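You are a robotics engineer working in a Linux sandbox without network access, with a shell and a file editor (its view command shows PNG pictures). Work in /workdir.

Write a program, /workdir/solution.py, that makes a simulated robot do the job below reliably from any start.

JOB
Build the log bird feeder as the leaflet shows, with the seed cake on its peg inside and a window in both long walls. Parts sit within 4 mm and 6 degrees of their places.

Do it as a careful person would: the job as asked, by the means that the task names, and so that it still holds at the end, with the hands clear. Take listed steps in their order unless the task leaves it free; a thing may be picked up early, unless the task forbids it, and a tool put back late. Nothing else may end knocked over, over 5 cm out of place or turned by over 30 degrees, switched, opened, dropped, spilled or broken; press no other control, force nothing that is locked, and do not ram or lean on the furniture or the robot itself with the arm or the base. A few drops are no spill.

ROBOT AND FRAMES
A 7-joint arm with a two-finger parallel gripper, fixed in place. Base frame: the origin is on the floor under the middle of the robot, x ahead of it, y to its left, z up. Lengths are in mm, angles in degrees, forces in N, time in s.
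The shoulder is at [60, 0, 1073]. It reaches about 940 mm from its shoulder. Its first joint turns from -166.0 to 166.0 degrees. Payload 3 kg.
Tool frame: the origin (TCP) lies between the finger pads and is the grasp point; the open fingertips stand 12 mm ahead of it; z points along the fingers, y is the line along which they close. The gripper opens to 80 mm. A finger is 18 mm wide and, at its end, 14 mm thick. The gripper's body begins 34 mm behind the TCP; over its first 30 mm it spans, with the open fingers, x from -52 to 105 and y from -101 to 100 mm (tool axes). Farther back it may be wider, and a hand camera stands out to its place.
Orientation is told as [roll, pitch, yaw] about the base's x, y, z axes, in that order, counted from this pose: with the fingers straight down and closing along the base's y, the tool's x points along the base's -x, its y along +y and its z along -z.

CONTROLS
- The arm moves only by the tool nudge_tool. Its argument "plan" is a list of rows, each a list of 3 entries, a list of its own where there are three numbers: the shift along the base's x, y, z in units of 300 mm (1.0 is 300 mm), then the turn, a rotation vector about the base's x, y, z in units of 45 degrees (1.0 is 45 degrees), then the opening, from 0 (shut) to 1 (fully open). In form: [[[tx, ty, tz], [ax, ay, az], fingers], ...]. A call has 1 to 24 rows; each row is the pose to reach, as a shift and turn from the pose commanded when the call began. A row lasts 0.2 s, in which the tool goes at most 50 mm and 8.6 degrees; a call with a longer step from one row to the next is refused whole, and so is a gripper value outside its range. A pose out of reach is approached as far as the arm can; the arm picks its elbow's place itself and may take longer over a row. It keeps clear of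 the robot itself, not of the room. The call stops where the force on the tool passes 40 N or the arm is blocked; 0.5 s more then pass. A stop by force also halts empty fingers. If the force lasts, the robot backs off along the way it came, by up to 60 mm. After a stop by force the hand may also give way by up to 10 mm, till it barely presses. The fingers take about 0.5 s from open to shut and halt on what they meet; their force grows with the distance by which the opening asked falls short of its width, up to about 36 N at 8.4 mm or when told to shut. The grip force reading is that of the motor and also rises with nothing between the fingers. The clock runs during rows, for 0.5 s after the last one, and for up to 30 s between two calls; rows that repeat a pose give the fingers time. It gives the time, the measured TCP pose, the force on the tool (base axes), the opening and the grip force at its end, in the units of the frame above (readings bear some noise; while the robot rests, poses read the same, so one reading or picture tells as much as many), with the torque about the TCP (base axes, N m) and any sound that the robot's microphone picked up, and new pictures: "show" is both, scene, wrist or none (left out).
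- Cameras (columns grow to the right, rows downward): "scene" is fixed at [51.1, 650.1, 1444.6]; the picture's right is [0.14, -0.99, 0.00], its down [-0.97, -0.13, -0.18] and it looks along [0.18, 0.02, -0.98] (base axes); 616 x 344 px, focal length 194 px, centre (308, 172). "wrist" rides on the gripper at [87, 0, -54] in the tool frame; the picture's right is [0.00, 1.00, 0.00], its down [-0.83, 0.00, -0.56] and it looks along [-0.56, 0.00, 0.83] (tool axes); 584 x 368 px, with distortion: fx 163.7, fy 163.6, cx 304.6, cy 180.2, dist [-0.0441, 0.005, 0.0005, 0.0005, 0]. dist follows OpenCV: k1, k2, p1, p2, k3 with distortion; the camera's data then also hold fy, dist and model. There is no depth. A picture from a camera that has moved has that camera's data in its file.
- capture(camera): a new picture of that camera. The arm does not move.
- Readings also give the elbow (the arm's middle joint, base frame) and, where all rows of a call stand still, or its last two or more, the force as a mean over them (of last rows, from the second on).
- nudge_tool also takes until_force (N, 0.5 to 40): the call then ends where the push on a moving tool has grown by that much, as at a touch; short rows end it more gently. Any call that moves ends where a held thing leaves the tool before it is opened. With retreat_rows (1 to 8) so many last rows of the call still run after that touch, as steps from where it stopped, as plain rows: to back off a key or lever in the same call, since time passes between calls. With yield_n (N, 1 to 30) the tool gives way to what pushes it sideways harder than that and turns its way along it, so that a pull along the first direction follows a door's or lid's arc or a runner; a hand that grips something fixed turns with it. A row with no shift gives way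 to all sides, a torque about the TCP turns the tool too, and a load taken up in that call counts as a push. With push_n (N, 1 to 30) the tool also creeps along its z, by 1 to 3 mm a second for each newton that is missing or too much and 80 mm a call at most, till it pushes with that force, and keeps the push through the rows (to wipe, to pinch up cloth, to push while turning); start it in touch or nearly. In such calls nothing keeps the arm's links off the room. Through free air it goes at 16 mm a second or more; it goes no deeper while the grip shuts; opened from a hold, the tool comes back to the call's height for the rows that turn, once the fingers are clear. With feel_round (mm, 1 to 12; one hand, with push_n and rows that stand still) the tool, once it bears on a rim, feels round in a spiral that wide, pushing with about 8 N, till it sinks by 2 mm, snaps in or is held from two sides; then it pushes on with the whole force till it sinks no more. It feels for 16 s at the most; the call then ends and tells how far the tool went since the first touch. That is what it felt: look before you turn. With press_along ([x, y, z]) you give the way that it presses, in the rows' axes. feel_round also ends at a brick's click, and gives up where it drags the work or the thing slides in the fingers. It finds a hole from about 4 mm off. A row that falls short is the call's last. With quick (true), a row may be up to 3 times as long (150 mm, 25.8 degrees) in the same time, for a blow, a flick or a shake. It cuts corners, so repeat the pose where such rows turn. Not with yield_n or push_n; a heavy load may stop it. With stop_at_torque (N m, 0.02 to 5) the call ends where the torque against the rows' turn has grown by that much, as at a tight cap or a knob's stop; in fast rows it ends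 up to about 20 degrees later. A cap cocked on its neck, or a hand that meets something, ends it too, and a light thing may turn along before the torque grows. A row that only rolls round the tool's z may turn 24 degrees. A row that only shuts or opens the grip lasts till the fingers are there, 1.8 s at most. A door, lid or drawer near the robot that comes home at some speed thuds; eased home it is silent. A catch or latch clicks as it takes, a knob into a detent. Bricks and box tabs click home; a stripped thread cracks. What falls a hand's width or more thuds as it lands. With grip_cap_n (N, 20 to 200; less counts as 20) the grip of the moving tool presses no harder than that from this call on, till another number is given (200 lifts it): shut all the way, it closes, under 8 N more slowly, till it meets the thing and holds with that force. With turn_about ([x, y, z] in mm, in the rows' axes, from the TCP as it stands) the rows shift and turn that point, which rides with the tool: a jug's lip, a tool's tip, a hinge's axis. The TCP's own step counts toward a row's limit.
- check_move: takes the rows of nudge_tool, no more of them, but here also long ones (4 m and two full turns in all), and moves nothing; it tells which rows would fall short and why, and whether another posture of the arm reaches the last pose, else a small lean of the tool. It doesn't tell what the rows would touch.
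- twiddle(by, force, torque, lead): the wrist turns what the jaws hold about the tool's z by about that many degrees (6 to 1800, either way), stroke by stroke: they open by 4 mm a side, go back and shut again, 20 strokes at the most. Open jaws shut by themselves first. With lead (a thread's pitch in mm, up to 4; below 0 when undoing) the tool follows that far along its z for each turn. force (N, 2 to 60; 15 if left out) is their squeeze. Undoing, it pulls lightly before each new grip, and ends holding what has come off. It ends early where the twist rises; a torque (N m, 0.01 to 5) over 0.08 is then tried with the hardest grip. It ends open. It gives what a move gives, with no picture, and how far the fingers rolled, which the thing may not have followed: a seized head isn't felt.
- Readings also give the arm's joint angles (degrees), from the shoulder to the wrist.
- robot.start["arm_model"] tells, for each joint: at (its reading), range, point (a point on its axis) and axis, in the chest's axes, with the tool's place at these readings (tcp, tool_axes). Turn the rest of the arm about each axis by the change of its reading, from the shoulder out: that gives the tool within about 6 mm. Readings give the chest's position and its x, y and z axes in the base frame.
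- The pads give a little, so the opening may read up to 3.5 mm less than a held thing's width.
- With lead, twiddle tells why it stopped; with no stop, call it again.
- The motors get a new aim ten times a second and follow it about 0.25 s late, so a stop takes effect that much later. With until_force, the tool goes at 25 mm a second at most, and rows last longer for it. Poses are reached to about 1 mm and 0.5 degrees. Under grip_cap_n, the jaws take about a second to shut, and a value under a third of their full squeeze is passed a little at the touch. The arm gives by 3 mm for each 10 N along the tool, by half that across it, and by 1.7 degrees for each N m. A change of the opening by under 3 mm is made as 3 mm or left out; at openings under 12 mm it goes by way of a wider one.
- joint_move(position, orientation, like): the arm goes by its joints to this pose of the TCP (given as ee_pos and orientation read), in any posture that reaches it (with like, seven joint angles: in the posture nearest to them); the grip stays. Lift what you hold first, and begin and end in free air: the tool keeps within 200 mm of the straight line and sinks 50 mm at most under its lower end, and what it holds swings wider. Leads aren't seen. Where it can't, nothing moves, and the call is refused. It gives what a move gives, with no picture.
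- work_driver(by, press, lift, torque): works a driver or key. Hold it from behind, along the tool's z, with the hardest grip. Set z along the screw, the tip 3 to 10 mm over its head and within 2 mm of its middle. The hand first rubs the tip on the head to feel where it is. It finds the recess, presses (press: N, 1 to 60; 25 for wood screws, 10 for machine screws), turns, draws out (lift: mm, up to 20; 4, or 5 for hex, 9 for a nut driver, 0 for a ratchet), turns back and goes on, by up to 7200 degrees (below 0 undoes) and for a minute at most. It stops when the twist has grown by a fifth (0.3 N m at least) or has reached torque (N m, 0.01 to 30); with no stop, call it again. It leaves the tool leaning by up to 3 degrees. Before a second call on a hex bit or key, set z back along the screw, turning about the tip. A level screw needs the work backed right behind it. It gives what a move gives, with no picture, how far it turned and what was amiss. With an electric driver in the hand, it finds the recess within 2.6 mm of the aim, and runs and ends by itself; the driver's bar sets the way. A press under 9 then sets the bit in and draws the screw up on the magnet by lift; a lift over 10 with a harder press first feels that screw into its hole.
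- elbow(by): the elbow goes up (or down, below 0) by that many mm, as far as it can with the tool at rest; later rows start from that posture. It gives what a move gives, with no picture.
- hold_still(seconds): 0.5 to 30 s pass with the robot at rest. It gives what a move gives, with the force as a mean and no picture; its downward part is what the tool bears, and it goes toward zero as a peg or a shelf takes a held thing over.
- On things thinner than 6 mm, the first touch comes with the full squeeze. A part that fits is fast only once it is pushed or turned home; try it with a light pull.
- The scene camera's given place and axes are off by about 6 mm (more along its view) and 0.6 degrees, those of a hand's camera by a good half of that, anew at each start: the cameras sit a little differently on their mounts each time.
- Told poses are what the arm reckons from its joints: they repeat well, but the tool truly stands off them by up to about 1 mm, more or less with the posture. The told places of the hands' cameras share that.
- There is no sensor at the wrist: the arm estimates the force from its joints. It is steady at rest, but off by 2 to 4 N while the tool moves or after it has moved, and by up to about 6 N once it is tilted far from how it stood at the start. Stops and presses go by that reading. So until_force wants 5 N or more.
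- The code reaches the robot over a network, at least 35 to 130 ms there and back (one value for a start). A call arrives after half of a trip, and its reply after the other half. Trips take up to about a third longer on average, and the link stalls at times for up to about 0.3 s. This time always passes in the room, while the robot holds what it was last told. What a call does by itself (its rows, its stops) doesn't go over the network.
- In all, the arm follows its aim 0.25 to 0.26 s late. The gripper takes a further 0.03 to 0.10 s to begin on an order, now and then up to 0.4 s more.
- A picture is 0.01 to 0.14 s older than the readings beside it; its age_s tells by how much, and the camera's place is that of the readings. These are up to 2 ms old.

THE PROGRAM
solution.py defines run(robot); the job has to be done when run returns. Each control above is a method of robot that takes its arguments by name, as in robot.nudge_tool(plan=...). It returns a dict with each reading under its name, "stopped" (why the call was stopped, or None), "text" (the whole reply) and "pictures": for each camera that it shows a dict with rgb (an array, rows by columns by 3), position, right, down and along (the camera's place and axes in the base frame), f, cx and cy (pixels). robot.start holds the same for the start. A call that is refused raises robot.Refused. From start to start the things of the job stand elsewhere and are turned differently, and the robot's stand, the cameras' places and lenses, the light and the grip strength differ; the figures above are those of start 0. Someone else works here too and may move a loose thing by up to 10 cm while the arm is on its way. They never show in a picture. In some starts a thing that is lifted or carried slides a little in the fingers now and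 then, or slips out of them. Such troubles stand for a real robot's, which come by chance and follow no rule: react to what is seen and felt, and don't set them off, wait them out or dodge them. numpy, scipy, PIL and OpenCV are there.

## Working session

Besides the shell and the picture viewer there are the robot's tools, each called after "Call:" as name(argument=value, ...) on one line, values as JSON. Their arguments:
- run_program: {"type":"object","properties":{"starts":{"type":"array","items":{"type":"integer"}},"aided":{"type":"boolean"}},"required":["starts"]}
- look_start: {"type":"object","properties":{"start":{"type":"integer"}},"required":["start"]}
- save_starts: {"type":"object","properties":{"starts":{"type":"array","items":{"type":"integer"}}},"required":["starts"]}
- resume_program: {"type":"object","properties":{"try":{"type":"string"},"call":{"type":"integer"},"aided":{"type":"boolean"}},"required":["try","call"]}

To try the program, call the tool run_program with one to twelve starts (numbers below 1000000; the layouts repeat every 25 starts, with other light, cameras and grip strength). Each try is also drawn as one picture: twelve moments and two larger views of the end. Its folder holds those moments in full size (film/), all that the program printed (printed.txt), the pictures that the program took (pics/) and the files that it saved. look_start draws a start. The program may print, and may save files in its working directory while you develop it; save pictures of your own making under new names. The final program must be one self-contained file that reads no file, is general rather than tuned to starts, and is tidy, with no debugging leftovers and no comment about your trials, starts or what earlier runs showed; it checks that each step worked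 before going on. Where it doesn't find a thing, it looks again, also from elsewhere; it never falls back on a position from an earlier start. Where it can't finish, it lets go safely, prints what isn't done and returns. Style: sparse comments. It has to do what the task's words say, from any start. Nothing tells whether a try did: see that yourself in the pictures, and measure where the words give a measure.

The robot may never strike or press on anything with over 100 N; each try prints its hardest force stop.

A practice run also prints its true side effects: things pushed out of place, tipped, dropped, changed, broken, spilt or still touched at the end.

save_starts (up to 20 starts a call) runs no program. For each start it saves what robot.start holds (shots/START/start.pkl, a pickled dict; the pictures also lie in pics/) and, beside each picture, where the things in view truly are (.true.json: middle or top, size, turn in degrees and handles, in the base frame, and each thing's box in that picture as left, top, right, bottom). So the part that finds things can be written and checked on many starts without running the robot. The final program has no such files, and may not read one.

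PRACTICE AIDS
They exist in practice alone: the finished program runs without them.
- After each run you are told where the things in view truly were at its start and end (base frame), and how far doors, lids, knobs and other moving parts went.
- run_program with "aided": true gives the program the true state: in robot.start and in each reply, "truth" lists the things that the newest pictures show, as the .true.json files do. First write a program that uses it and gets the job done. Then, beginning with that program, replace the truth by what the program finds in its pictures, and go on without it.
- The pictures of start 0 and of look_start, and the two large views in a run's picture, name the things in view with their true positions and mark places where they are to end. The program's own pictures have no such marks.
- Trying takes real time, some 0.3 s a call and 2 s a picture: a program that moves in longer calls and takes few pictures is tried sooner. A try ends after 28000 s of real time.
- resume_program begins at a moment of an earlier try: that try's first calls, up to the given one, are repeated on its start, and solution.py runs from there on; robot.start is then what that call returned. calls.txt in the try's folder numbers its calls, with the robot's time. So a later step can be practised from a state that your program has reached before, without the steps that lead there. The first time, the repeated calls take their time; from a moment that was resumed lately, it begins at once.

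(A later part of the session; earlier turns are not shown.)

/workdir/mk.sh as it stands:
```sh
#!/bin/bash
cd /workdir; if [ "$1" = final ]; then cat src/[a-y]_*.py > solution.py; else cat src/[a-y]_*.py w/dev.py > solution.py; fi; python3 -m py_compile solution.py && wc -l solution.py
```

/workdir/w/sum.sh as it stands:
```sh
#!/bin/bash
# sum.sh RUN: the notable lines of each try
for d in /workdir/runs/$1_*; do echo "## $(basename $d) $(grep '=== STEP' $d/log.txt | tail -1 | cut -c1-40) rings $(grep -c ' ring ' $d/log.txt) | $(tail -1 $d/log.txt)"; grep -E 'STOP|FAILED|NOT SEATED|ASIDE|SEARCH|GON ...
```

```bash
cd /workdir; echo "skip=026 until=1" > dev.txt; ./mk.sh
```

```text
1708 solution.py
```

Call:
run_program(starts=[131,134])

```text
start 131: the program ran to its end; ended at 85 s after 62 calls; force stops 0; side effects: none; picture: runs/030_start131/film.png
truly, at the start (base frame, mm): 
truly, at the end (base frame, mm): 
real 187 s, 15 pictures

start 134: the program ran to its end; ended at 79 s after 57 calls; force stops 0; side effects: none; picture: runs/030_start134/film.png
truly, at the start (base frame, mm): 
truly, at the end (base frame, mm): 
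real 165 s, 14 pictures
```

```bash
cd /workdir; cut -c1-200 runs/030_start131/log.txt | head -60; cd w; ./sum.sh 030
```

```text
   3    4    6   straighten [37.1, -16.6, 10.3, 137.3, 3.0, 59.0, -2.4] [44.6, -16.3, 3.1, 137.4, 0.7, 58.9, -0.5]
   4    4    8 === STEP 0 cake
   4    4   10 pick cake [485. 271. 752.] c3.3 at [ 0.  0. 17.] dir [ 0.  0. -1.] close [0. 1. 0.] open 72
   6    9   18   there True cake 0.63 [ 0.44 -0.71 -0.   -0.    0.    0.  ]
  11   15   29 STOP stopped in row 3: the held thing left the tool; the commanded pose is now the measured one [485.1, 270.6, 757.5] [-1.2, 0.8, -0.3] 46.8
  16   21   47   held 0.35 [ 0.01  0.08 -0.56  0.21 -0.05 -0.  ] w 46.8
  16   21   47   SLID cake 0.35 [ 0.01  0.08 -0.56  0.21 -0.05 -0.  ]
  16   21   47   house False [0. 0. 0. 0. 0. 0.]
  20   27   66   HOUSE MOVED [ 54.31 -30.06  -0.     0.    -0.    -0.74]
  22   29   73   held 0.30 [ 0.02  0.01 -0.15  0.09  0.16 -0.01] w 46.8
  22   29   73   SLID cake 0.30 [ 0.02  0.01 -0.15  0.09  0.16 -0.01]
  22   29   73   house True [-0.28  0.46 -0.17 -0.    0.   -0.08]
  22   29   73   slot [0. 0. 0. 0. 0. 0.]
  23   30   75   insert from [ 0.21  0.29 22.46 -0.2   0.12 -0.03]
  24   33   84      down [ 0.56 -0.22 -1.54 -0.1   0.12 -0.03] [-0.6, -0.1, 1.8]
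  24   33   84   inserted
  28   37   93   house True [ 0.29 -0.5   0.01 -0.    0.    0.11]
  28   37   93   slot [0. 0. 0. 0. 0. 0.]
  28   37   93   seated 0.57 [ 0.34 -0.26 -0.    0.   -0.    0.02]
  28   37   93 === STEP 1 short log
  28   37   94 pick short log [250. 457. 752.] c1.3 at [ 0.  0. 20.] dir [ 0.  0. -1.] close [0. 1. 0.] open 40
  30   39   99   there True short log 0.77 [ 0.27  0.37  0.    0.   -0.    0.14]
  33   44  106   grip 16.9 43.8
  36   49  121   held 0.63 [-0.58  0.07  0.4  -0.1   0.13  0.1 ] w 16.9
  36   49  121   house True [-0.33 -0.31 -0.16 -0.   -0.    0.02]
  36   49  121   slot [0. 0. 0. 0. 0. 0.]
  37   50  123   insert from [0.04 0.13 8.62 0.   0.13 0.18]
  38   52  128      down [-0.31  0.22  0.92  0.    0.13  0.08] [0.7, 0.6, -1.3]
  38   52  128   inserted
  42   55  136   house True [-0.22 -0.04  0.42 -0.    0.   -0.02]
  42   55  136   slot [0. 0. 0. 0. 0. 0.]
  42   55  136   seated 0.63 [-0.69  0.04  0.    0.   -0.    0.12]
  44   58  141   straighten [19.0, 2.4, 29.7, 163.7, -5.6, 14.3, -84.2] [49.9, -34.4, 0.3, 152.6, -0.1, 61.8, -88.0]
  44   58  142 pick short log [162. 534. 752.] c1.3 at [ 0.  0. 20.] dir [ 0.  0. -1.] close [0. 1. 0.] open 40
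  46   62  147   there True short log 0.74 [-0.25  0.31  0.    0.   -0.    0.12]
  49   66  152   grip 16.9 44.1
  52   72  164   held 0.64 [-0.28 -0.13  0.3  -0.16  0.23 -0.17] w 16.9
  52   72  164   house True [ 1.16  0.01  0.18  0.   -0.   -0.14]
  52   72  164   slot [0. 0. 0. 0. 0. 0.]
  53   73  166   insert from [ 0.06 -0.8   9.16 -0.16 -0.07 -0.1 ]
  54   75  171      down [ 0.25 -0.42  0.07 -0.06  0.03  0.  ] [-0.3, -1.0, -0.1]
  54   75  171   inserted
  58   78  178   house True [-0.63  0.25 -0.31 -0.   -0.    0.1 ]
  58   78  178   slot [0. 0. 0. 0. 0. 0.]
  58   78  178   seated 0.61 [ 0.12 -0.2  -0.   -0.   -0.   -0.06]
  60   82  182   straighten [14.7, 17.8, 31.6, 142.2, -21.8, 24.2, -73.3] [48.7, -12.8, 0.9, 133.8, 0.7, 58.9, -89.2]
  62   85  187 END pics 15
## 030_start131   28   37   93 === STEP 1 short log rings 0 |   62   85  187 END pics 15
  11   15   29 STOP stopped in row 3: the held thing left the tool [485.1, 270.6, 757.5] [-1.2, 0.8, -0.3] 46.8
  16   21   47   SLID cake 0.35 [ 0.01  0.08 -0.56  0.21 -0.05 -0.  ]
  16   21   47   house False [0. 0. 0. 0. 0. 0.]
  20   27   66   HOUSE MOVED [ 54.31 -30.06  -0.     0.    -0.    -0.74]
  22   29   73   SLID cake 0.30 [ 0.02  0.01 -0.15  0.09  0.16 -0.01]
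## 030_start134   25   35   76 === STEP 1 short log rings 0 |   57   79  165 END pics 14
   6   10   21   there False cake 0.59 [0. 0. 0. 0. 0. 0.]
   6   10   21   SEARCH [('cake', 1)] [325.44 269.16 752.9 ]
   8   12   25    spotted 1 (260, 0.55, (0,)) [('cake', array([317., 317., 753.]), 0.72, array([-0., -0.,  1.]), False)]
   8   12   25   SEARCHED [('cake', array([317., 317., 753.]), 0.72, array([-0., -0.,  1.]), False)] missing []
   8   12   25   PICK FAILED 80.0
  19   27   57   SLID cake 0.28 [ 0.03  0.07 -0.79  0.21  0.11 -0.  ]
```

```bash
cd /workdir; echo "" > dev.txt; ./mk.sh
```

```text
1708 solution.py
```

Call:
run_program(starts=[152,153,155,156,157,159,161,162,165,166,169,171])

```text
start 152: the program ran to its end; ended at 521 s after 317 calls; force stops 0; side effects: bf ridge is still touched; picture: runs/031_start152/film.png
truly, at the start (base frame, mm): 
truly, at the end (base frame, mm): feeder floor middle [376.0, 401.0, 758.0], turned -91.0 degrees; seed cake middle [391.0, 401.0, 768.0], turned -58.0 degrees; short log middle [392.0, 458.0, 817.0], turned -1.0 degrees; short log middle [390.0, 342.0, 817.0], turned 179.0 degrees; window log middle [347.0, 401.0, 780.0], turned -91.0 degrees; window log middle [435.0, 400.0, 780.0], turned -91.0 degrees; short log middle [391.0, 458.0, 793.0], turned -1.0 degrees; short log middle [389.0, 343.0, 793.0], turned -1.0 degrees; window log middle [434.0, 400.0, 805.0], turned 89.0 degrees; window log middle [347.0, 401.0, 805.0], turned 89.0 degrees; short log middle [392.0, 459.0, 768.0], turned -1.0 degrees; short log middle [390.0, 343.0, 768.0], turned 179.0 degrees; gable middle [347.0, 401.0, 842.0], turned 89.0 degrees; roof half middle [586.0, 319.0, 750.0], turned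 -42.0 degrees; gable middle [435.0, 399.0, 842.0], turned 89.0 degrees; roof half middle [683.0, 181.0, 750.0], turned -143.0 degrees
Not finished: the feeder is no longer where it stood, and was not found again
real 1136 s, 83 pictures

start 153: the program ran to its end; ended at 556 s after 350 calls; force stops 0; side effects: bf ridge is still touched; picture: runs/031_start153/film.png
truly, at the start (base frame, mm): feeder floor middle [530.0, 122.0, 758.0], turned 90.0 degrees; seed cake middle [664.0, -88.0, 752.0], turned -11.0 degrees; short log middle [215.0, 404.0, 752.0], turned 51.0 degrees; short log middle [215.0, 333.0, 752.0], turned 48.0 degrees; window log middle [381.0, 658.0, 752.0], turned 68.0 degrees; window log middle [413.0, 543.0, 752.0], turned 62.0 degrees; short log middle [129.0, 424.0, 752.0], turned 30.0 degrees; short log middle [282.0, 268.0, 752.0], turned 18.0 degrees; window log middle [404.0, 429.0, 752.0], turned 51.0 degrees; window log middle [434.0, 397.0, 752.0], turned 45.0 degrees; short log middle [345.0, 215.0, 752.0], turned 48.0 degrees; short log middle [378.0, 195.0, 752.0], turned 45.0 degrees; gable middle [471.0, 384.0, 764.0], turned 43.0 degrees; roof half middle [748.0, 32.0, 750.0], turned -34.0 degrees; gable middle [671.0, 277.0, 764.0], turned -42.0 degrees; roof half middle [945.0, -9.0, 750.0], turned -50.0 degrees
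truly, at the end (base frame, mm): feeder floor middle [531.0, 123.0, 758.0], turned 90.0 degrees; seed cake middle [516.0, 123.0, 768.0], turned 136.0 degrees; short log middle [517.0, 181.0, 793.0], turned 0.0 degrees; short log middle [517.0, 181.0, 768.0], turned 0.0 degrees; window log middle [561.0, 123.0, 780.0], turned 90.0 degrees; window log middle [473.0, 123.0, 780.0], turned 90.0 degrees; short log middle [517.0, 65.0, 793.0], turned 0.0 degrees; short log middle [517.0, 64.0, 768.0], turned 0.0 degrees; window log middle [473.0, 123.0, 805.0], turned 90.0 degrees; window log middle [561.0, 123.0, 805.0], turned 90.0 degrees; short log middle [516.0, 181.0, 817.0], turned 0.0 degrees; short log middle [516.0, 65.0, 817.0], turned 0.0 degrees; gable middle [560.0, 123.0, 842.0], turned 90.0 degrees; roof half middle [748.0, 32.0, 750.0], turned -34.0 degrees; gable middle [472.0, 123.0, 842.0], turned -90.0 degrees; roof half middle [945.0, -9.0, 750.0], turned -50.0 degrees
Not finished: the feeder is no longer where it stood, and was not found again
real 1126 s, 90 pictures

start 155: the program ran to its end; ended at 305 s after 181 calls; force stops 0; side effects: bf long1 is still touched; picture: runs/031_start155/film.png
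truly, at the start (base frame, mm): 
truly, at the end (base frame, mm): feeder floor middle [373.0, 475.0, 758.0], turned 63.0 degrees; seed cake middle [360.0, 482.0, 768.0], turned 75.0 degrees; short log middle [-72.0, 716.0, 752.0], turned 57.0 degrees; short log middle [9.0, 682.0, 752.0], turned 42.0 degrees; window log middle [399.0, 462.0, 781.0], turned 63.0 degrees; window log middle [213.0, 682.0, 779.0], turned 47.0 degrees; short log middle [32.0, 613.0, 752.0], turned 48.0 degrees; short log middle [72.0, 561.0, 752.0], turned 28.0 degrees; window log middle [203.0, 726.0, 752.0], turned 47.0 degrees; window log middle [292.0, 308.0, 752.0], turned 120.0 degrees; short log middle [333.0, 431.0, 768.0], turned -27.0 degrees; short log middle [386.0, 534.0, 768.0], turned -27.0 degrees; gable middle [172.0, 464.0, 764.0], turned 120.0 degrees; roof half middle [517.0, 340.0, 750.0], turned -43.0 degrees; gable middle [259.0, 573.0, 764.0], turned 43.0 degrees; roof half middle [737.0, 351.0, 750.0], turned 120.0 degrees
Not finished: there is no room to put the notch-up log down
real 605 s, 56 pictures

start 156: the program ran to its end; ended at 497 s after 300 calls; force stops 0; side effects: bf gable1 is still touched; picture: runs/031_start156/film.png
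truly, at the start (base frame, mm): 
truly, at the end (base frame, mm): feeder floor middle [319.0, 324.0, 758.0], turned -131.0 degrees; seed cake middle [331.0, 314.0, 768.0], turned -44.0 degrees; short log middle [293.0, 269.0, 817.0], turned 138.0 degrees; short log middle [369.0, 356.0, 817.0], turned 138.0 degrees; window log middle [298.0, 343.0, 780.0], turned 49.0 degrees; window log middle [364.0, 285.0, 780.0], turned -131.0 degrees; short log middle [293.0, 270.0, 793.0], turned -41.0 degrees; short log middle [370.0, 357.0, 793.0], turned 139.0 degrees; window log middle [298.0, 342.0, 805.0], turned 48.0 degrees; window log middle [364.0, 284.0, 805.0], turned 48.0 degrees; short log middle [369.0, 358.0, 768.0], turned 139.0 degrees; short log middle [293.0, 271.0, 768.0], turned 139.0 degrees; gable middle [363.0, 284.0, 842.0], turned 49.0 degrees; roof half middle [567.0, 361.0, 750.0], turned 28.0 degrees; gable middle [296.0, 353.0, 1002.0], turned 131.0 degrees; roof half middle [689.0, 195.0, 750.0], turned 111.0 degrees
Not finished: the feeder is no longer where it stood, and was not found again
real 1004 s, 77 pictures

start 157: the program ran to its end; ended at 496 s after 294 calls; force stops 0; side effects: bf ridge is still touched; picture: runs/031_start157/film.png
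truly, at the start (base frame, mm): 
truly, at the end (base frame, mm): feeder floor middle [384.0, 469.0, 758.0], turned -37.0 degrees; short log middle [346.0, 518.0, 817.0], turned -126.0 degrees; short log middle [440.0, 449.0, 817.0], turned 54.0 degrees; window log middle [419.0, 517.0, 780.0], turned -37.0 degrees; window log middle [367.0, 447.0, 780.0], turned 143.0 degrees; short log middle [439.0, 448.0, 793.0], turned 54.0 degrees; window log middle [419.0, 519.0, 805.0], turned 144.0 degrees; window log middle [366.0, 448.0, 805.0], turned 144.0 degrees; short log middle [439.0, 447.0, 768.0], turned 53.0 degrees; gable middle [419.0, 520.0, 842.0], turned 144.0 degrees; roof half middle [556.0, 376.0, 750.0], turned 122.0 degrees; gable middle [367.0, 448.0, 842.0], turned 143.0 degrees; roof half middle [700.0, 256.0, 750.0], turned -35.0 degrees; ridge beam middle [355.0, 499.0, 1000.0], turned -45.0 degrees; perch middle [340.0, 410.0, 773.0], turned 144.0 degrees; leaflet middle [604.0, 664.0, 873.0], turned -47.0 degrees
Not finished: the feeder is no longer where it stood, and was not found again
real 1025 s, 75 pictures

start 159: the program ran to its end; ended at 497 s after 316 calls; force stops 0; side effects: bf ridge is still touched; picture: runs/031_start159/film.png
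truly, at the start (base frame, mm): 
truly, at the end (base frame, mm): feeder floor middle [497.0, 477.0, 758.0], turned -137.0 degrees; seed cake middle [507.0, 466.0, 768.0], turned 16.0 degrees; short log middle [551.0, 507.0, 817.0], turned 132.0 degrees; short log middle [550.0, 507.0, 793.0], turned 133.0 degrees; window log middle [478.0, 499.0, 780.0], turned 43.0 degrees; window log middle [538.0, 435.0, 780.0], turned 43.0 degrees; short log middle [465.0, 428.0, 817.0], turned -47.0 degrees; short log middle [466.0, 428.0, 793.0], turned 133.0 degrees; window log middle [478.0, 500.0, 805.0], turned 43.0 degrees; window log middle [538.0, 435.0, 805.0], turned 43.0 degrees; short log middle [466.0, 427.0, 768.0], turned 133.0 degrees; short log middle [550.0, 506.0, 768.0], turned 133.0 degrees; gable middle [537.0, 435.0, 842.0], turned 42.0 degrees; roof half middle [636.0, 340.0, 750.0], turned 149.0 degrees; gable middle [478.0, 500.0, 842.0], turned 43.0 degrees; roof half middle [870.0, 304.0, 750.0], turned 1.0 degrees
Not finished: the feeder is no longer where it stood, and was not found again
real 1112 s, 83 pictures

start 161: the program ran to its end; ended at 464 s after 288 calls; force stops 0; side effects: bf ridge is still touched; picture: runs/031_start161/film.png
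truly, at the start (base frame, mm): 
truly, at the end (base frame, mm): feeder floor middle [475.0, 389.0, 758.0], turned -146.0 degrees; short log middle [533.0, 411.0, 817.0], turned -56.0 degrees; short log middle [533.0, 410.0, 793.0], turned -56.0 degrees; window log middle [460.0, 413.0, 780.0], turned 34.0 degrees; window log middle [510.0, 340.0, 780.0], turned 34.0 degrees; short log middle [437.0, 345.0, 817.0], turned 125.0 degrees; window log middle [460.0, 414.0, 805.0], turned 34.0 degrees; window log middle [510.0, 341.0, 805.0], turned 34.0 degrees; short log middle [437.0, 344.0, 793.0], turned -56.0 degrees; short log middle [532.0, 409.0, 768.0], turned 124.0 degrees; gable middle [509.0, 342.0, 842.0], turned 34.0 degrees; roof half middle [642.0, 281.0, 750.0], turned -56.0 degrees; gable middle [460.0, 414.0, 842.0], turned 34.0 degrees; roof half middle [810.0, 182.0, 750.0], turned -157.0 degrees; ridge beam middle [454.0, 423.0, 1001.0], turned -57.0 degrees; perch middle [435.0, 449.0, 773.0], turned -146.0 degrees
Not finished: the feeder is no longer where it stood, and was not found again
real 1023 s, 76 pictures

start 162: the program ran to its end; ended at 507 s after 307 calls; force stops 0; side effects: bf ridge is still touched; picture: runs/031_start162/film.png
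truly, at the start (base frame, mm): 
truly, at the end (base frame, mm): feeder floor middle [591.0, 187.0, 758.0], turned 40.0 degrees; seed cake middle [581.0, 199.0, 768.0], turned -71.0 degrees; short log middle [534.0, 162.0, 817.0], turned -50.0 degrees; short log middle [536.0, 162.0, 793.0], turned -50.0 degrees; window log middle [609.0, 165.0, 780.0], turned -140.0 degrees; window log middle [553.0, 233.0, 780.0], turned 40.0 degrees; short log middle [624.0, 237.0, 817.0], turned -50.0 degrees; short log middle [625.0, 236.0, 793.0], turned 130.0 degrees; window log middle [552.0, 233.0, 805.0], turned 40.0 degrees; window log middle [608.0, 165.0, 805.0], turned 40.0 degrees; short log middle [537.0, 162.0, 768.0], turned 130.0 degrees; short log middle [626.0, 236.0, 768.0], turned -50.0 degrees; gable middle [607.0, 166.0, 842.0], turned -140.0 degrees; roof half middle [741.0, 85.0, 750.0], turned -44.0 degrees; gable middle [551.0, 233.0, 842.0], turned 40.0 degrees; roof half middle [865.0, -18.0, 750.0], turned 105.0 degrees
Not finished: the feeder is no longer where it stood, and was not found again
real 1078 s, 84 pictures

start 165: the program ran to its end; ended at 504 s after 323 calls; force stops 0; side effects: bf ridge is still touched; picture: runs/031_start165/film.png
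truly, at the start (base frame, mm): feeder floor middle [386.0, 460.0, 758.0], turned 42.0 degrees; seed cake middle [323.0, 263.0, 752.0], turned -34.0 degrees; short log middle [-118.0, 644.0, 752.0], turned 176.0 degrees; short log middle [-28.0, 564.0, 752.0], turned 25.0 degrees; window log middle [72.0, 833.0, 752.0], turned -4.0 degrees; window log middle [145.0, 756.0, 752.0], turned 46.0 degrees; short log middle [85.0, 461.0, 752.0], turned 60.0 degrees; short log middle [23.0, 525.0, 752.0], turned 43.0 degrees; window log middle [136.0, 652.0, 752.0], turned 49.0 degrees; window log middle [249.0, 676.0, 752.0], turned 45.0 degrees; short log middle [217.0, 352.0, 752.0], turned -52.0 degrees; short log middle [161.0, 447.0, 752.0], turned -137.0 degrees; gable middle [233.0, 609.0, 764.0], turned 44.0 degrees; roof half middle [521.0, 329.0, 750.0], turned -34.0 degrees; gable middle [309.0, 620.0, 764.0], turned 51.0 degrees; roof half middle [609.0, 160.0, 750.0], turned -163.0 degrees
truly, at the end (base frame, mm): feeder floor middle [388.0, 461.0, 758.0], turned 41.0 degrees; seed cake middle [378.0, 472.0, 768.0], turned 61.0 degrees; short log middle [333.0, 436.0, 817.0], turned 132.0 degrees; short log middle [420.0, 513.0, 817.0], turned -48.0 degrees; window log middle [407.0, 440.0, 780.0], turned -138.0 degrees; window log middle [348.0, 506.0, 780.0], turned 42.0 degrees; short log middle [420.0, 512.0, 793.0], turned 132.0 degrees; short log middle [333.0, 435.0, 793.0], turned 132.0 degrees; window log middle [348.0, 507.0, 805.0], turned 42.0 degrees; window log middle [406.0, 441.0, 805.0], turned 42.0 degrees; short log middle [334.0, 434.0, 768.0], turned -48.0 degrees; short log middle [421.0, 511.0, 768.0], turned -49.0 degrees;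 gable middle [347.0, 507.0, 842.0], turned 42.0 degrees; roof half middle [521.0, 329.0, 750.0], turned -34.0 degrees; gable middle [405.0, 441.0, 842.0], turned 42.0 degrees; roof half middle [609.0, 160.0, 750.0], turned -163.0 degrees
Not finished: the feeder is no longer where it stood, and was not found again
real 1085 s, 84 pictures

start 166: the program ran to its end; ended at 516 s after 308 calls; force stops 0; side effects: bf ridge is still touched; picture: runs/031_start166/film.png
truly, at the start (base frame, mm): 
truly, at the end (base frame, mm): feeder floor middle [404.0, 333.0, 758.0], turned 123.0 degrees; seed cake middle [391.0, 325.0, 768.0], turned 159.0 degrees; short log middle [360.0, 372.0, 817.0], turned 34.0 degrees; short log middle [425.0, 276.0, 817.0], turned -146.0 degrees; window log middle [355.0, 301.0, 780.0], turned 123.0 degrees; window log middle [429.0, 349.0, 780.0], turned 123.0 degrees; short log middle [424.0, 276.0, 793.0], turned 34.0 degrees; short log middle [360.0, 373.0, 793.0], turned 34.0 degrees; window log middle [429.0, 348.0, 805.0], turned 124.0 degrees; window log middle [355.0, 299.0, 805.0], turned 124.0 degrees; short log middle [360.0, 374.0, 768.0], turned 33.0 degrees; short log middle [424.0, 276.0, 768.0], turned 33.0 degrees; gable middle [429.0, 349.0, 842.0], turned 124.0 degrees; roof half middle [615.0, 283.0, 750.0], turned -51.0 degrees; gable middle [356.0, 300.0, 842.0], turned 124.0 degrees; ridge beam middle [381.0, 366.0, 1000.0], turned -56.0 degrees
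Not finished: the feeder is no longer where it stood, and was not found again
real 1155 s, 75 pictures

start 169: the program ran to its end; ended at 360 s after 213 calls; force stops 0; side effects: none; picture: runs/031_start169/film.png
truly, at the start (base frame, mm): 
truly, at the end (base frame, mm): feeder floor middle [512.0, 459.0, 758.0], turned -48.0 degrees; seed cake middle [523.0, 469.0, 768.0], turned -37.0 degrees; short log middle [562.0, 426.0, 793.0], turned 42.0 degrees; short log middle [165.0, 813.0, 752.0], turned 33.0 degrees; window log middle [491.0, 440.0, 781.0], turned 132.0 degrees; window log middle [556.0, 499.0, 781.0], turned 132.0 degrees; short log middle [485.0, 513.0, 793.0], turned -138.0 degrees; short log middle [562.0, 426.0, 768.0], turned 42.0 degrees; window log middle [556.0, 499.0, 805.0], turned 132.0 degrees; window log middle [553.0, 632.0, 752.0], turned 36.0 degrees; short log middle [485.0, 513.0, 768.0], turned 42.0 degrees; short log middle [139.0, 665.0, 752.0], turned -170.0 degrees; gable middle [305.0, 550.0, 764.0], turned 135.0 degrees; roof half middle [698.0, 365.0, 750.0], turned -24.0 degrees; gable middle [427.0, 608.0, 764.0], turned -165.0 degrees; roof half middle [627.0, 193.0, 750.0], turned 48.0 degrees
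Not finished: the hand can't get at a notch-down log
real 791 s, 62 pictures

start 171: the program ran to its end; ended at 563 s after 344 calls; force stops 0; side effects: bf ridge is still touched; picture: runs/031_start171/film.png
truly, at the start (base frame, mm): 
truly, at the end (base frame, mm): feeder floor middle [493.0, 444.0, 758.0], turned -40.0 degrees; seed cake middle [503.0, 455.0, 768.0], turned 150.0 degrees; short log middle [460.0, 494.0, 817.0], turned -130.0 degrees; short log middle [549.0, 419.0, 817.0], turned 50.0 degrees; window log middle [475.0, 422.0, 780.0], turned 140.0 degrees; window log middle [531.0, 490.0, 780.0], turned 140.0 degrees; short log middle [548.0, 419.0, 793.0], turned 50.0 degrees; window log middle [476.0, 423.0, 805.0], turned 140.0 degrees; window log middle [532.0, 490.0, 805.0], turned 140.0 degrees; short log middle [547.0, 419.0, 768.0], turned -130.0 degrees; gable middle [533.0, 491.0, 842.0], turned 140.0 degrees; roof half middle [711.0, 378.0, 750.0], turned 111.0 degrees; gable middle [476.0, 423.0, 842.0], turned 140.0 degrees; roof half middle [808.0, 219.0, 750.0], turned -25.0 degrees; ridge beam middle [471.0, 478.0, 999.0], turned -54.0 degrees; perch middle [446.0, 388.0, 773.0], turned 140.0 degrees
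Not finished: the feeder is no longer where it stood, and was not found again
real 1115 s, 89 pictures
```

```bash
cd /workdir/w; sed -i "s/| sed 's\/; the commanded/| grep -vE 'SLID cake|left the tool.* 4[5-8]\\\\.[0-9]\$' | sed 's\/; the commanded/" sum.sh; cat sum.sh | tail -1 | cut -c1-50; H=14 W=200 ./sum.sh 031
```

```text
for d in /workdir/runs/$1_*; do echo "## $(basenam
## 031_start152  293  476 1034 === STEP 8 ridge rings 12 |  317  521 1136 END pics 83
  71  140  358   SEARCH [('cake', 1)] [392.68 398.47 801.22]
  79  151  375    spotted 4 (260, 0.4, (0, 25, 60, 95)) [('cake', array([496., 138., 752.]), 0.67, array([-0.,  0.,  1.]), False)]
  79  151  375   SEARCHED [('cake', array([496., 138., 752.]), 0.67, array([-0.,  0.,  1.]), False)] missing []
 132  230  530   SLID notch-up log 0.54 [-1.14  0.4  -1.76  0.14  2.71  0.08]
 307  506 1105   INSERT FAILED
 309  508 1111   house False [0. 0. 0. 0. 0. 0.]
## 031_start153  326  509 1025 === STEP 8 ridge rings 12 |  350  556 1126 END pics 90
  72  134  315   SEARCH [('cake', 1)] [515.16 123.7  801.48]
  74  139  322    spotted 1 (260, 0.55, (0,)) [('cake', array([663., -85., 752.]), 0.56, array([-0.,  0.,  1.]), False)]
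  74  139  322   SEARCHED [('cake', array([663., -85., 752.]), 0.56, array([-0.,  0.,  1.]), False)] missing []
 113  198  429 STOP stopped in row 3: the held thing left the tool [204.2, 320.3, 790.3] [-2.1, -1.5, -3.1] 0.0
 114  200  430   SEARCH [('short log', 1)] [215.63 333.28 782.33]
 116  201  435    spotted 1 (260, 0.55, (0,)) [('short log', array([213., 333., 752.]), 0.79, array([-0., -0.,  1.]), False)]
 116  201  435   SEARCHED [('short log', array([213., 333., 752.]), 0.79, array([-0., -0.,  1.]), False)] missing []
 116  201  435   PICK FAILED 79.9
 187  315  676   SLID short log 0.73 [-0.21  0.65 -5.67  0.35  0.33  0.25]
 215  356  749   SET ASIDE
 245  394  823 STOP stopped in row 3: the held thing left the tool [358.1, 229.8, 794.2] [-2.1, -1.6, -0.7] 0.0
 246  395  824   SEARCH [('short log', 1)] [345.5  215.84 782.23]
 248  396  828    spotted 1 (260, 0.55, (0,)) [('short log', array([346., 220., 752.]), 0.76, array([-0.,  0.,  1.]), False)]
 248  396  828   SEARCHED [('short log', array([346., 220., 752.]), 0.76, array([-0.,  0.,  1.]), False)] missing []
## 031_start155  102  189  378 === STEP 2 notch-up log rings 1 |  181  304  605 END pics 56
 109  203  402 STOP stopped in row 7: the held thing left the tool [226.0, 613.5, 823.3] [0.3, 2.2, -1.3] 0.0
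 109  203  402   TRAVEL FAILED [530.79  62.57 808.69   0.52   0.2    0.3 ] [635.5   74.94 823.25 -22.54   0.3    0.4 ] [76.2, 35.0, -1.5, 107.5, 2.2, 37.8, 20.8] []
 110  204  403   SEARCH [('notch-up log', 1)] [247.11 642.11 815.49]
 112  205  407    spotted 1 (260, 0.55, (0,)) [('notch-up log', array([213., 683., 749.]), 0.63, array([-0.,  1., -0.]), False)]
 112  205  407   SEARCHED [('notch-up log', array([213., 683., 749.]), 0.63, array([-0.,  1., -0.]), False)] missing []
 118  217  426   SET ASIDE
 144  253  508   there False notch-down log 0.73 [0. 0. 0. 0. 0. 0.]
 144  253  508   GONE [('notch-down log', array([239.54, 671.53, 752.35]))]
 144  253  508   SEARCH [('notch-up log', 1)] [239.54 671.53 752.35]
 146  255  513    spotted 1 (260, 0.55, (0,)) [('notch-down log', array([242., 670., 752.]), 0.78, array([-0.,  0.,  1.]), False)]
 146  255  513   SEARCHED [('notch-down log', array([242., 670., 752.]), 0.78, array([-0.,  0.,  1.]), False)] missing []
 146  255  513   PICK FAILED 80.0
 152  265  527   SET ASIDE
 166  284  566   SET ASIDE
## 031_start156  249  416  848 === STEP 7 gable rings 16 |  300  497 1004 END pics 77
 284  475  958   NOT SEATED 0.54 [-0.13 -0.14  1.91 -0.13 -1.24 -0.11]
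 292  484  972   house False [ 0.  0.  0. -0.  0. -0.]
## 031_start157  270  450  917 === STEP 8 ridge rings 9 |  294  496 1025 END pics 75
  53  103  280   SEARCH [('notch-up log', 1)] [384.59 467.95 757.83]
  55  112  293    spotted 1 (260, 0.55, (0,)) [('notch-down log', array([236., 693., 753.]), 0.75, array([-0.,  0.,  1.]), False)]
  55  112  293   SEARCHED [('notch-down log', array([236., 693., 753.]), 0.75, array([-0.,  0.,  1.]), False)] missing []
 284  482  990   INSERT FAILED
 286  484  998   house False [0. 0. 0. 0. 0. 0.]
## 031_start159  292  451 1008 === STEP 8 ridge rings 11 |  316  496 1112 END pics 83
 210  340  803   SET ASIDE
 256  405  931   SET ASIDE
 306  481 1076   INSERT FAILED
 308  483 1082   house False [ 0.  0.  0.  0.  0. -0.]
## 031_start161  264  417  915 === STEP 8 ridge rings 9 |  288  464 1023 END pics 76
 278  449  991   INSERT FAILED
 280  451  997   house False [ 0.  0.  0.  0.  0. -0.]
## 031_start162  283  458  972 === STEP 8 ridge rings 7 |  307  507 1078 END pics 84
 167  290  640   there False notch-down log 0.69 [0. 0. 0. 0. 0. 0.]
 167  290  640   SEARCH [('notch-up log', 1)] [444.16 426.68 752.77]
 169  292  645    spotted 1 (260, 0.55, (0,)) [('notch-down log', array([499., 500., 753.]), 0.74, array([0., 0., 1.]), False)]
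 169  292  645   SEARCHED [('notch-down log', array([499., 500., 753.]), 0.74, array([0., 0., 1.]), False)] missing []
 169  292  645   PICK FAILED 79.9
 247  412  895   SET ASIDE
 283  458  972   house False [ 0.  0.  0.  0. -0. -0.]
 297  490 1041   INSERT FAILED
 299  492 1047   house False [ 0.  0.  0.  0. -0. -0.]
## 031_start165  299  457  983 === STEP 8 ridge rings 12 |  323  504 1085 END pics 84
 125  217  501   SET ASIDE
 126  217  503   SLID notch-up log 0.28 [ 0.01 -3.06  1.12 -0.99 -0.31 -1.19]
 128  218  509   SLID notch-up log 0.29 [ 0.11  0.15  0.38 -0.98 -0.4   0.45]
 241  382  840   SET ASIDE
 281  432  935   house False [ 0.  0.  0. -0.  0. -0.]
 281  432  935   GONE [('floor', array([388.62, 459.02, 757.37]))]
 281  432  935   SEARCH [] [388.62 459.02 757.37]
 283  435  938   SEARCHED [] missing []
 283  435  938   PICK FAILED 79.5
 313  489 1053   INSERT FAILED
 315  491 1059   house False [ 0.  0.  0.  0. -0. -0.]
## 031_start166  284  472 1040 === STEP 8 ridge rings 18 |  308  516 1155 END pics 75
 257  428  949   SLID gable 0.35 [-0.22  0.12  0.46  0.13  0.13 -0.12]
 284  472 1040   house False [ 0.  0.  0.  0. -0. -0.]
 298  503 1121   INSERT FAILED
 300  505 1126   house False [ 0.  0.  0.  0. -0. -0.]
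## 031_start169  161  271  616 === STEP 4 notch-down log rings 3 |  213  360  791 END pics 62
  79  147  352   SLID short log 0.77 [ 0.16 -0.01 -6.44  0.23 -0.32  0.13]
 167  281  634   SET ASIDE
 177  294  666   there False gable 0.63 [0. 0. 0. 0. 0. 0.]
 177  294  666   GONE [('gable', array([304.12, 549.24, 764.53]))]
 177  294  666   SEARCH [('notch-up log', 1)] [304.12 549.24 764.53]
 179  296  671    spotted 1 (260, 0.55, (0,)) [('gable', array([305., 550., 765.]), 0.72, array([-0., -0.,  1.]), False)]
 179  296  671   SEARCHED [('gable', array([305., 550., 765.]), 0.72, array([-0., -0.,  1.]), False)] missing []
 179  296  671   PICK FAILED 79.9
 181  299  676   there False gable 0.72 [0. 0. 0. 0. 0. 0.]
 181  299  676   GONE [('gable', array([304.62, 549.7 , 764.53]))]
 181  299  676   SEARCH [('notch-up log', 1)] [304.62 549.7  764.53]
 183  300  681    spotted 1 (260, 0.55, (0,)) [('gable', array([304., 549., 765.]), 0.72, array([-0., -0.,  1.]), False)]
 183  300  681   SEARCHED [('gable', array([304., 549., 765.]), 0.72, array([-0., -0.,  1.]), False)] missing []
 183  300  681   PICK FAILED 79.9
## 031_start171  320  518 1016 === STEP 8 ridge rings 8 |  344  563 1115 END pics 89
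  82  162  366 STOP stopped in row 6: the held thing left the tool [397.8, 381.2, 813.1] [-1.1, 0.0, 0.5] 0.0
  82  162  366   TRAVEL FAILED [642.26  40.75 796.83   9.67  -0.     0.2 ] [509.34  48.63 813.1   86.47   0.     0.3 ] [25.1, 22.9, 21.1, 134.3, -18.9, 25.6, -73.2] []
  83  163  367   SEARCH [('short log', 1)] [396.72 382.13 804.56]
  85  166  372    spotted 1 (260, 0.55, (0,)) [('short log', array([376., 372., 752.]), 0.71, array([ 0., -0.,  1.]), False)]
  85  166  372   SEARCHED [('short log', array([376., 372., 752.]), 0.71, array([ 0., -0.,  1.]), False)] missing []
 236  397  802   SET ASIDE
 266  438  871 STOP stopped in row 4: the held thing left the tool [458.0, 642.9, 883.2] [-0.3, -0.3, 0.5] 0.0
 266  438  871   TRAVEL FAILED [677.84  48.46 875.55  91.81   0.3   -0.  ] [755.75  58.32 882.65 -24.52  -0.     0.1 ] [59.4, 50.0, -1.8, 70.4, 1.7, 59.7, 23.6] []
 267  439  872   SEARCH [('notch-up log', 1)] [434.71 628.28 869.06]
 269  440  875    spotted 1 (260, 0.55, (0,)) [('gable', array([488., 669., 765.]), 0.67, array([ 0., -0.,  1.]), False)]
 269  440  875   SEARCHED [('gable', array([488., 669., 765.]), 0.67, array([ 0., -0.,  1.]), False)] missing []
 294  480  947   SET ASIDE
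 295  480  948   SLID gable 0.27 [-0.37 -0.64  0.59 -2.7  -0.69  0.59]
 297  484  956   SLID gable 0.34 [ 0.08 -1.78 -0.05 -2.04  0.13 -0.85]
```

```bash
cd /workdir; ls; wc -l src/*
```

```text
__pycache__
bak
dev.txt
mk.sh
pics
resume.txt
runs
shots
solution.py
src
start0
w
  228 src/a_shapes.py
  529 src/b_vision.py
  280 src/c_plan.py
  102 src/d_arm.py
  493 src/e_build.py
 1632 total
```

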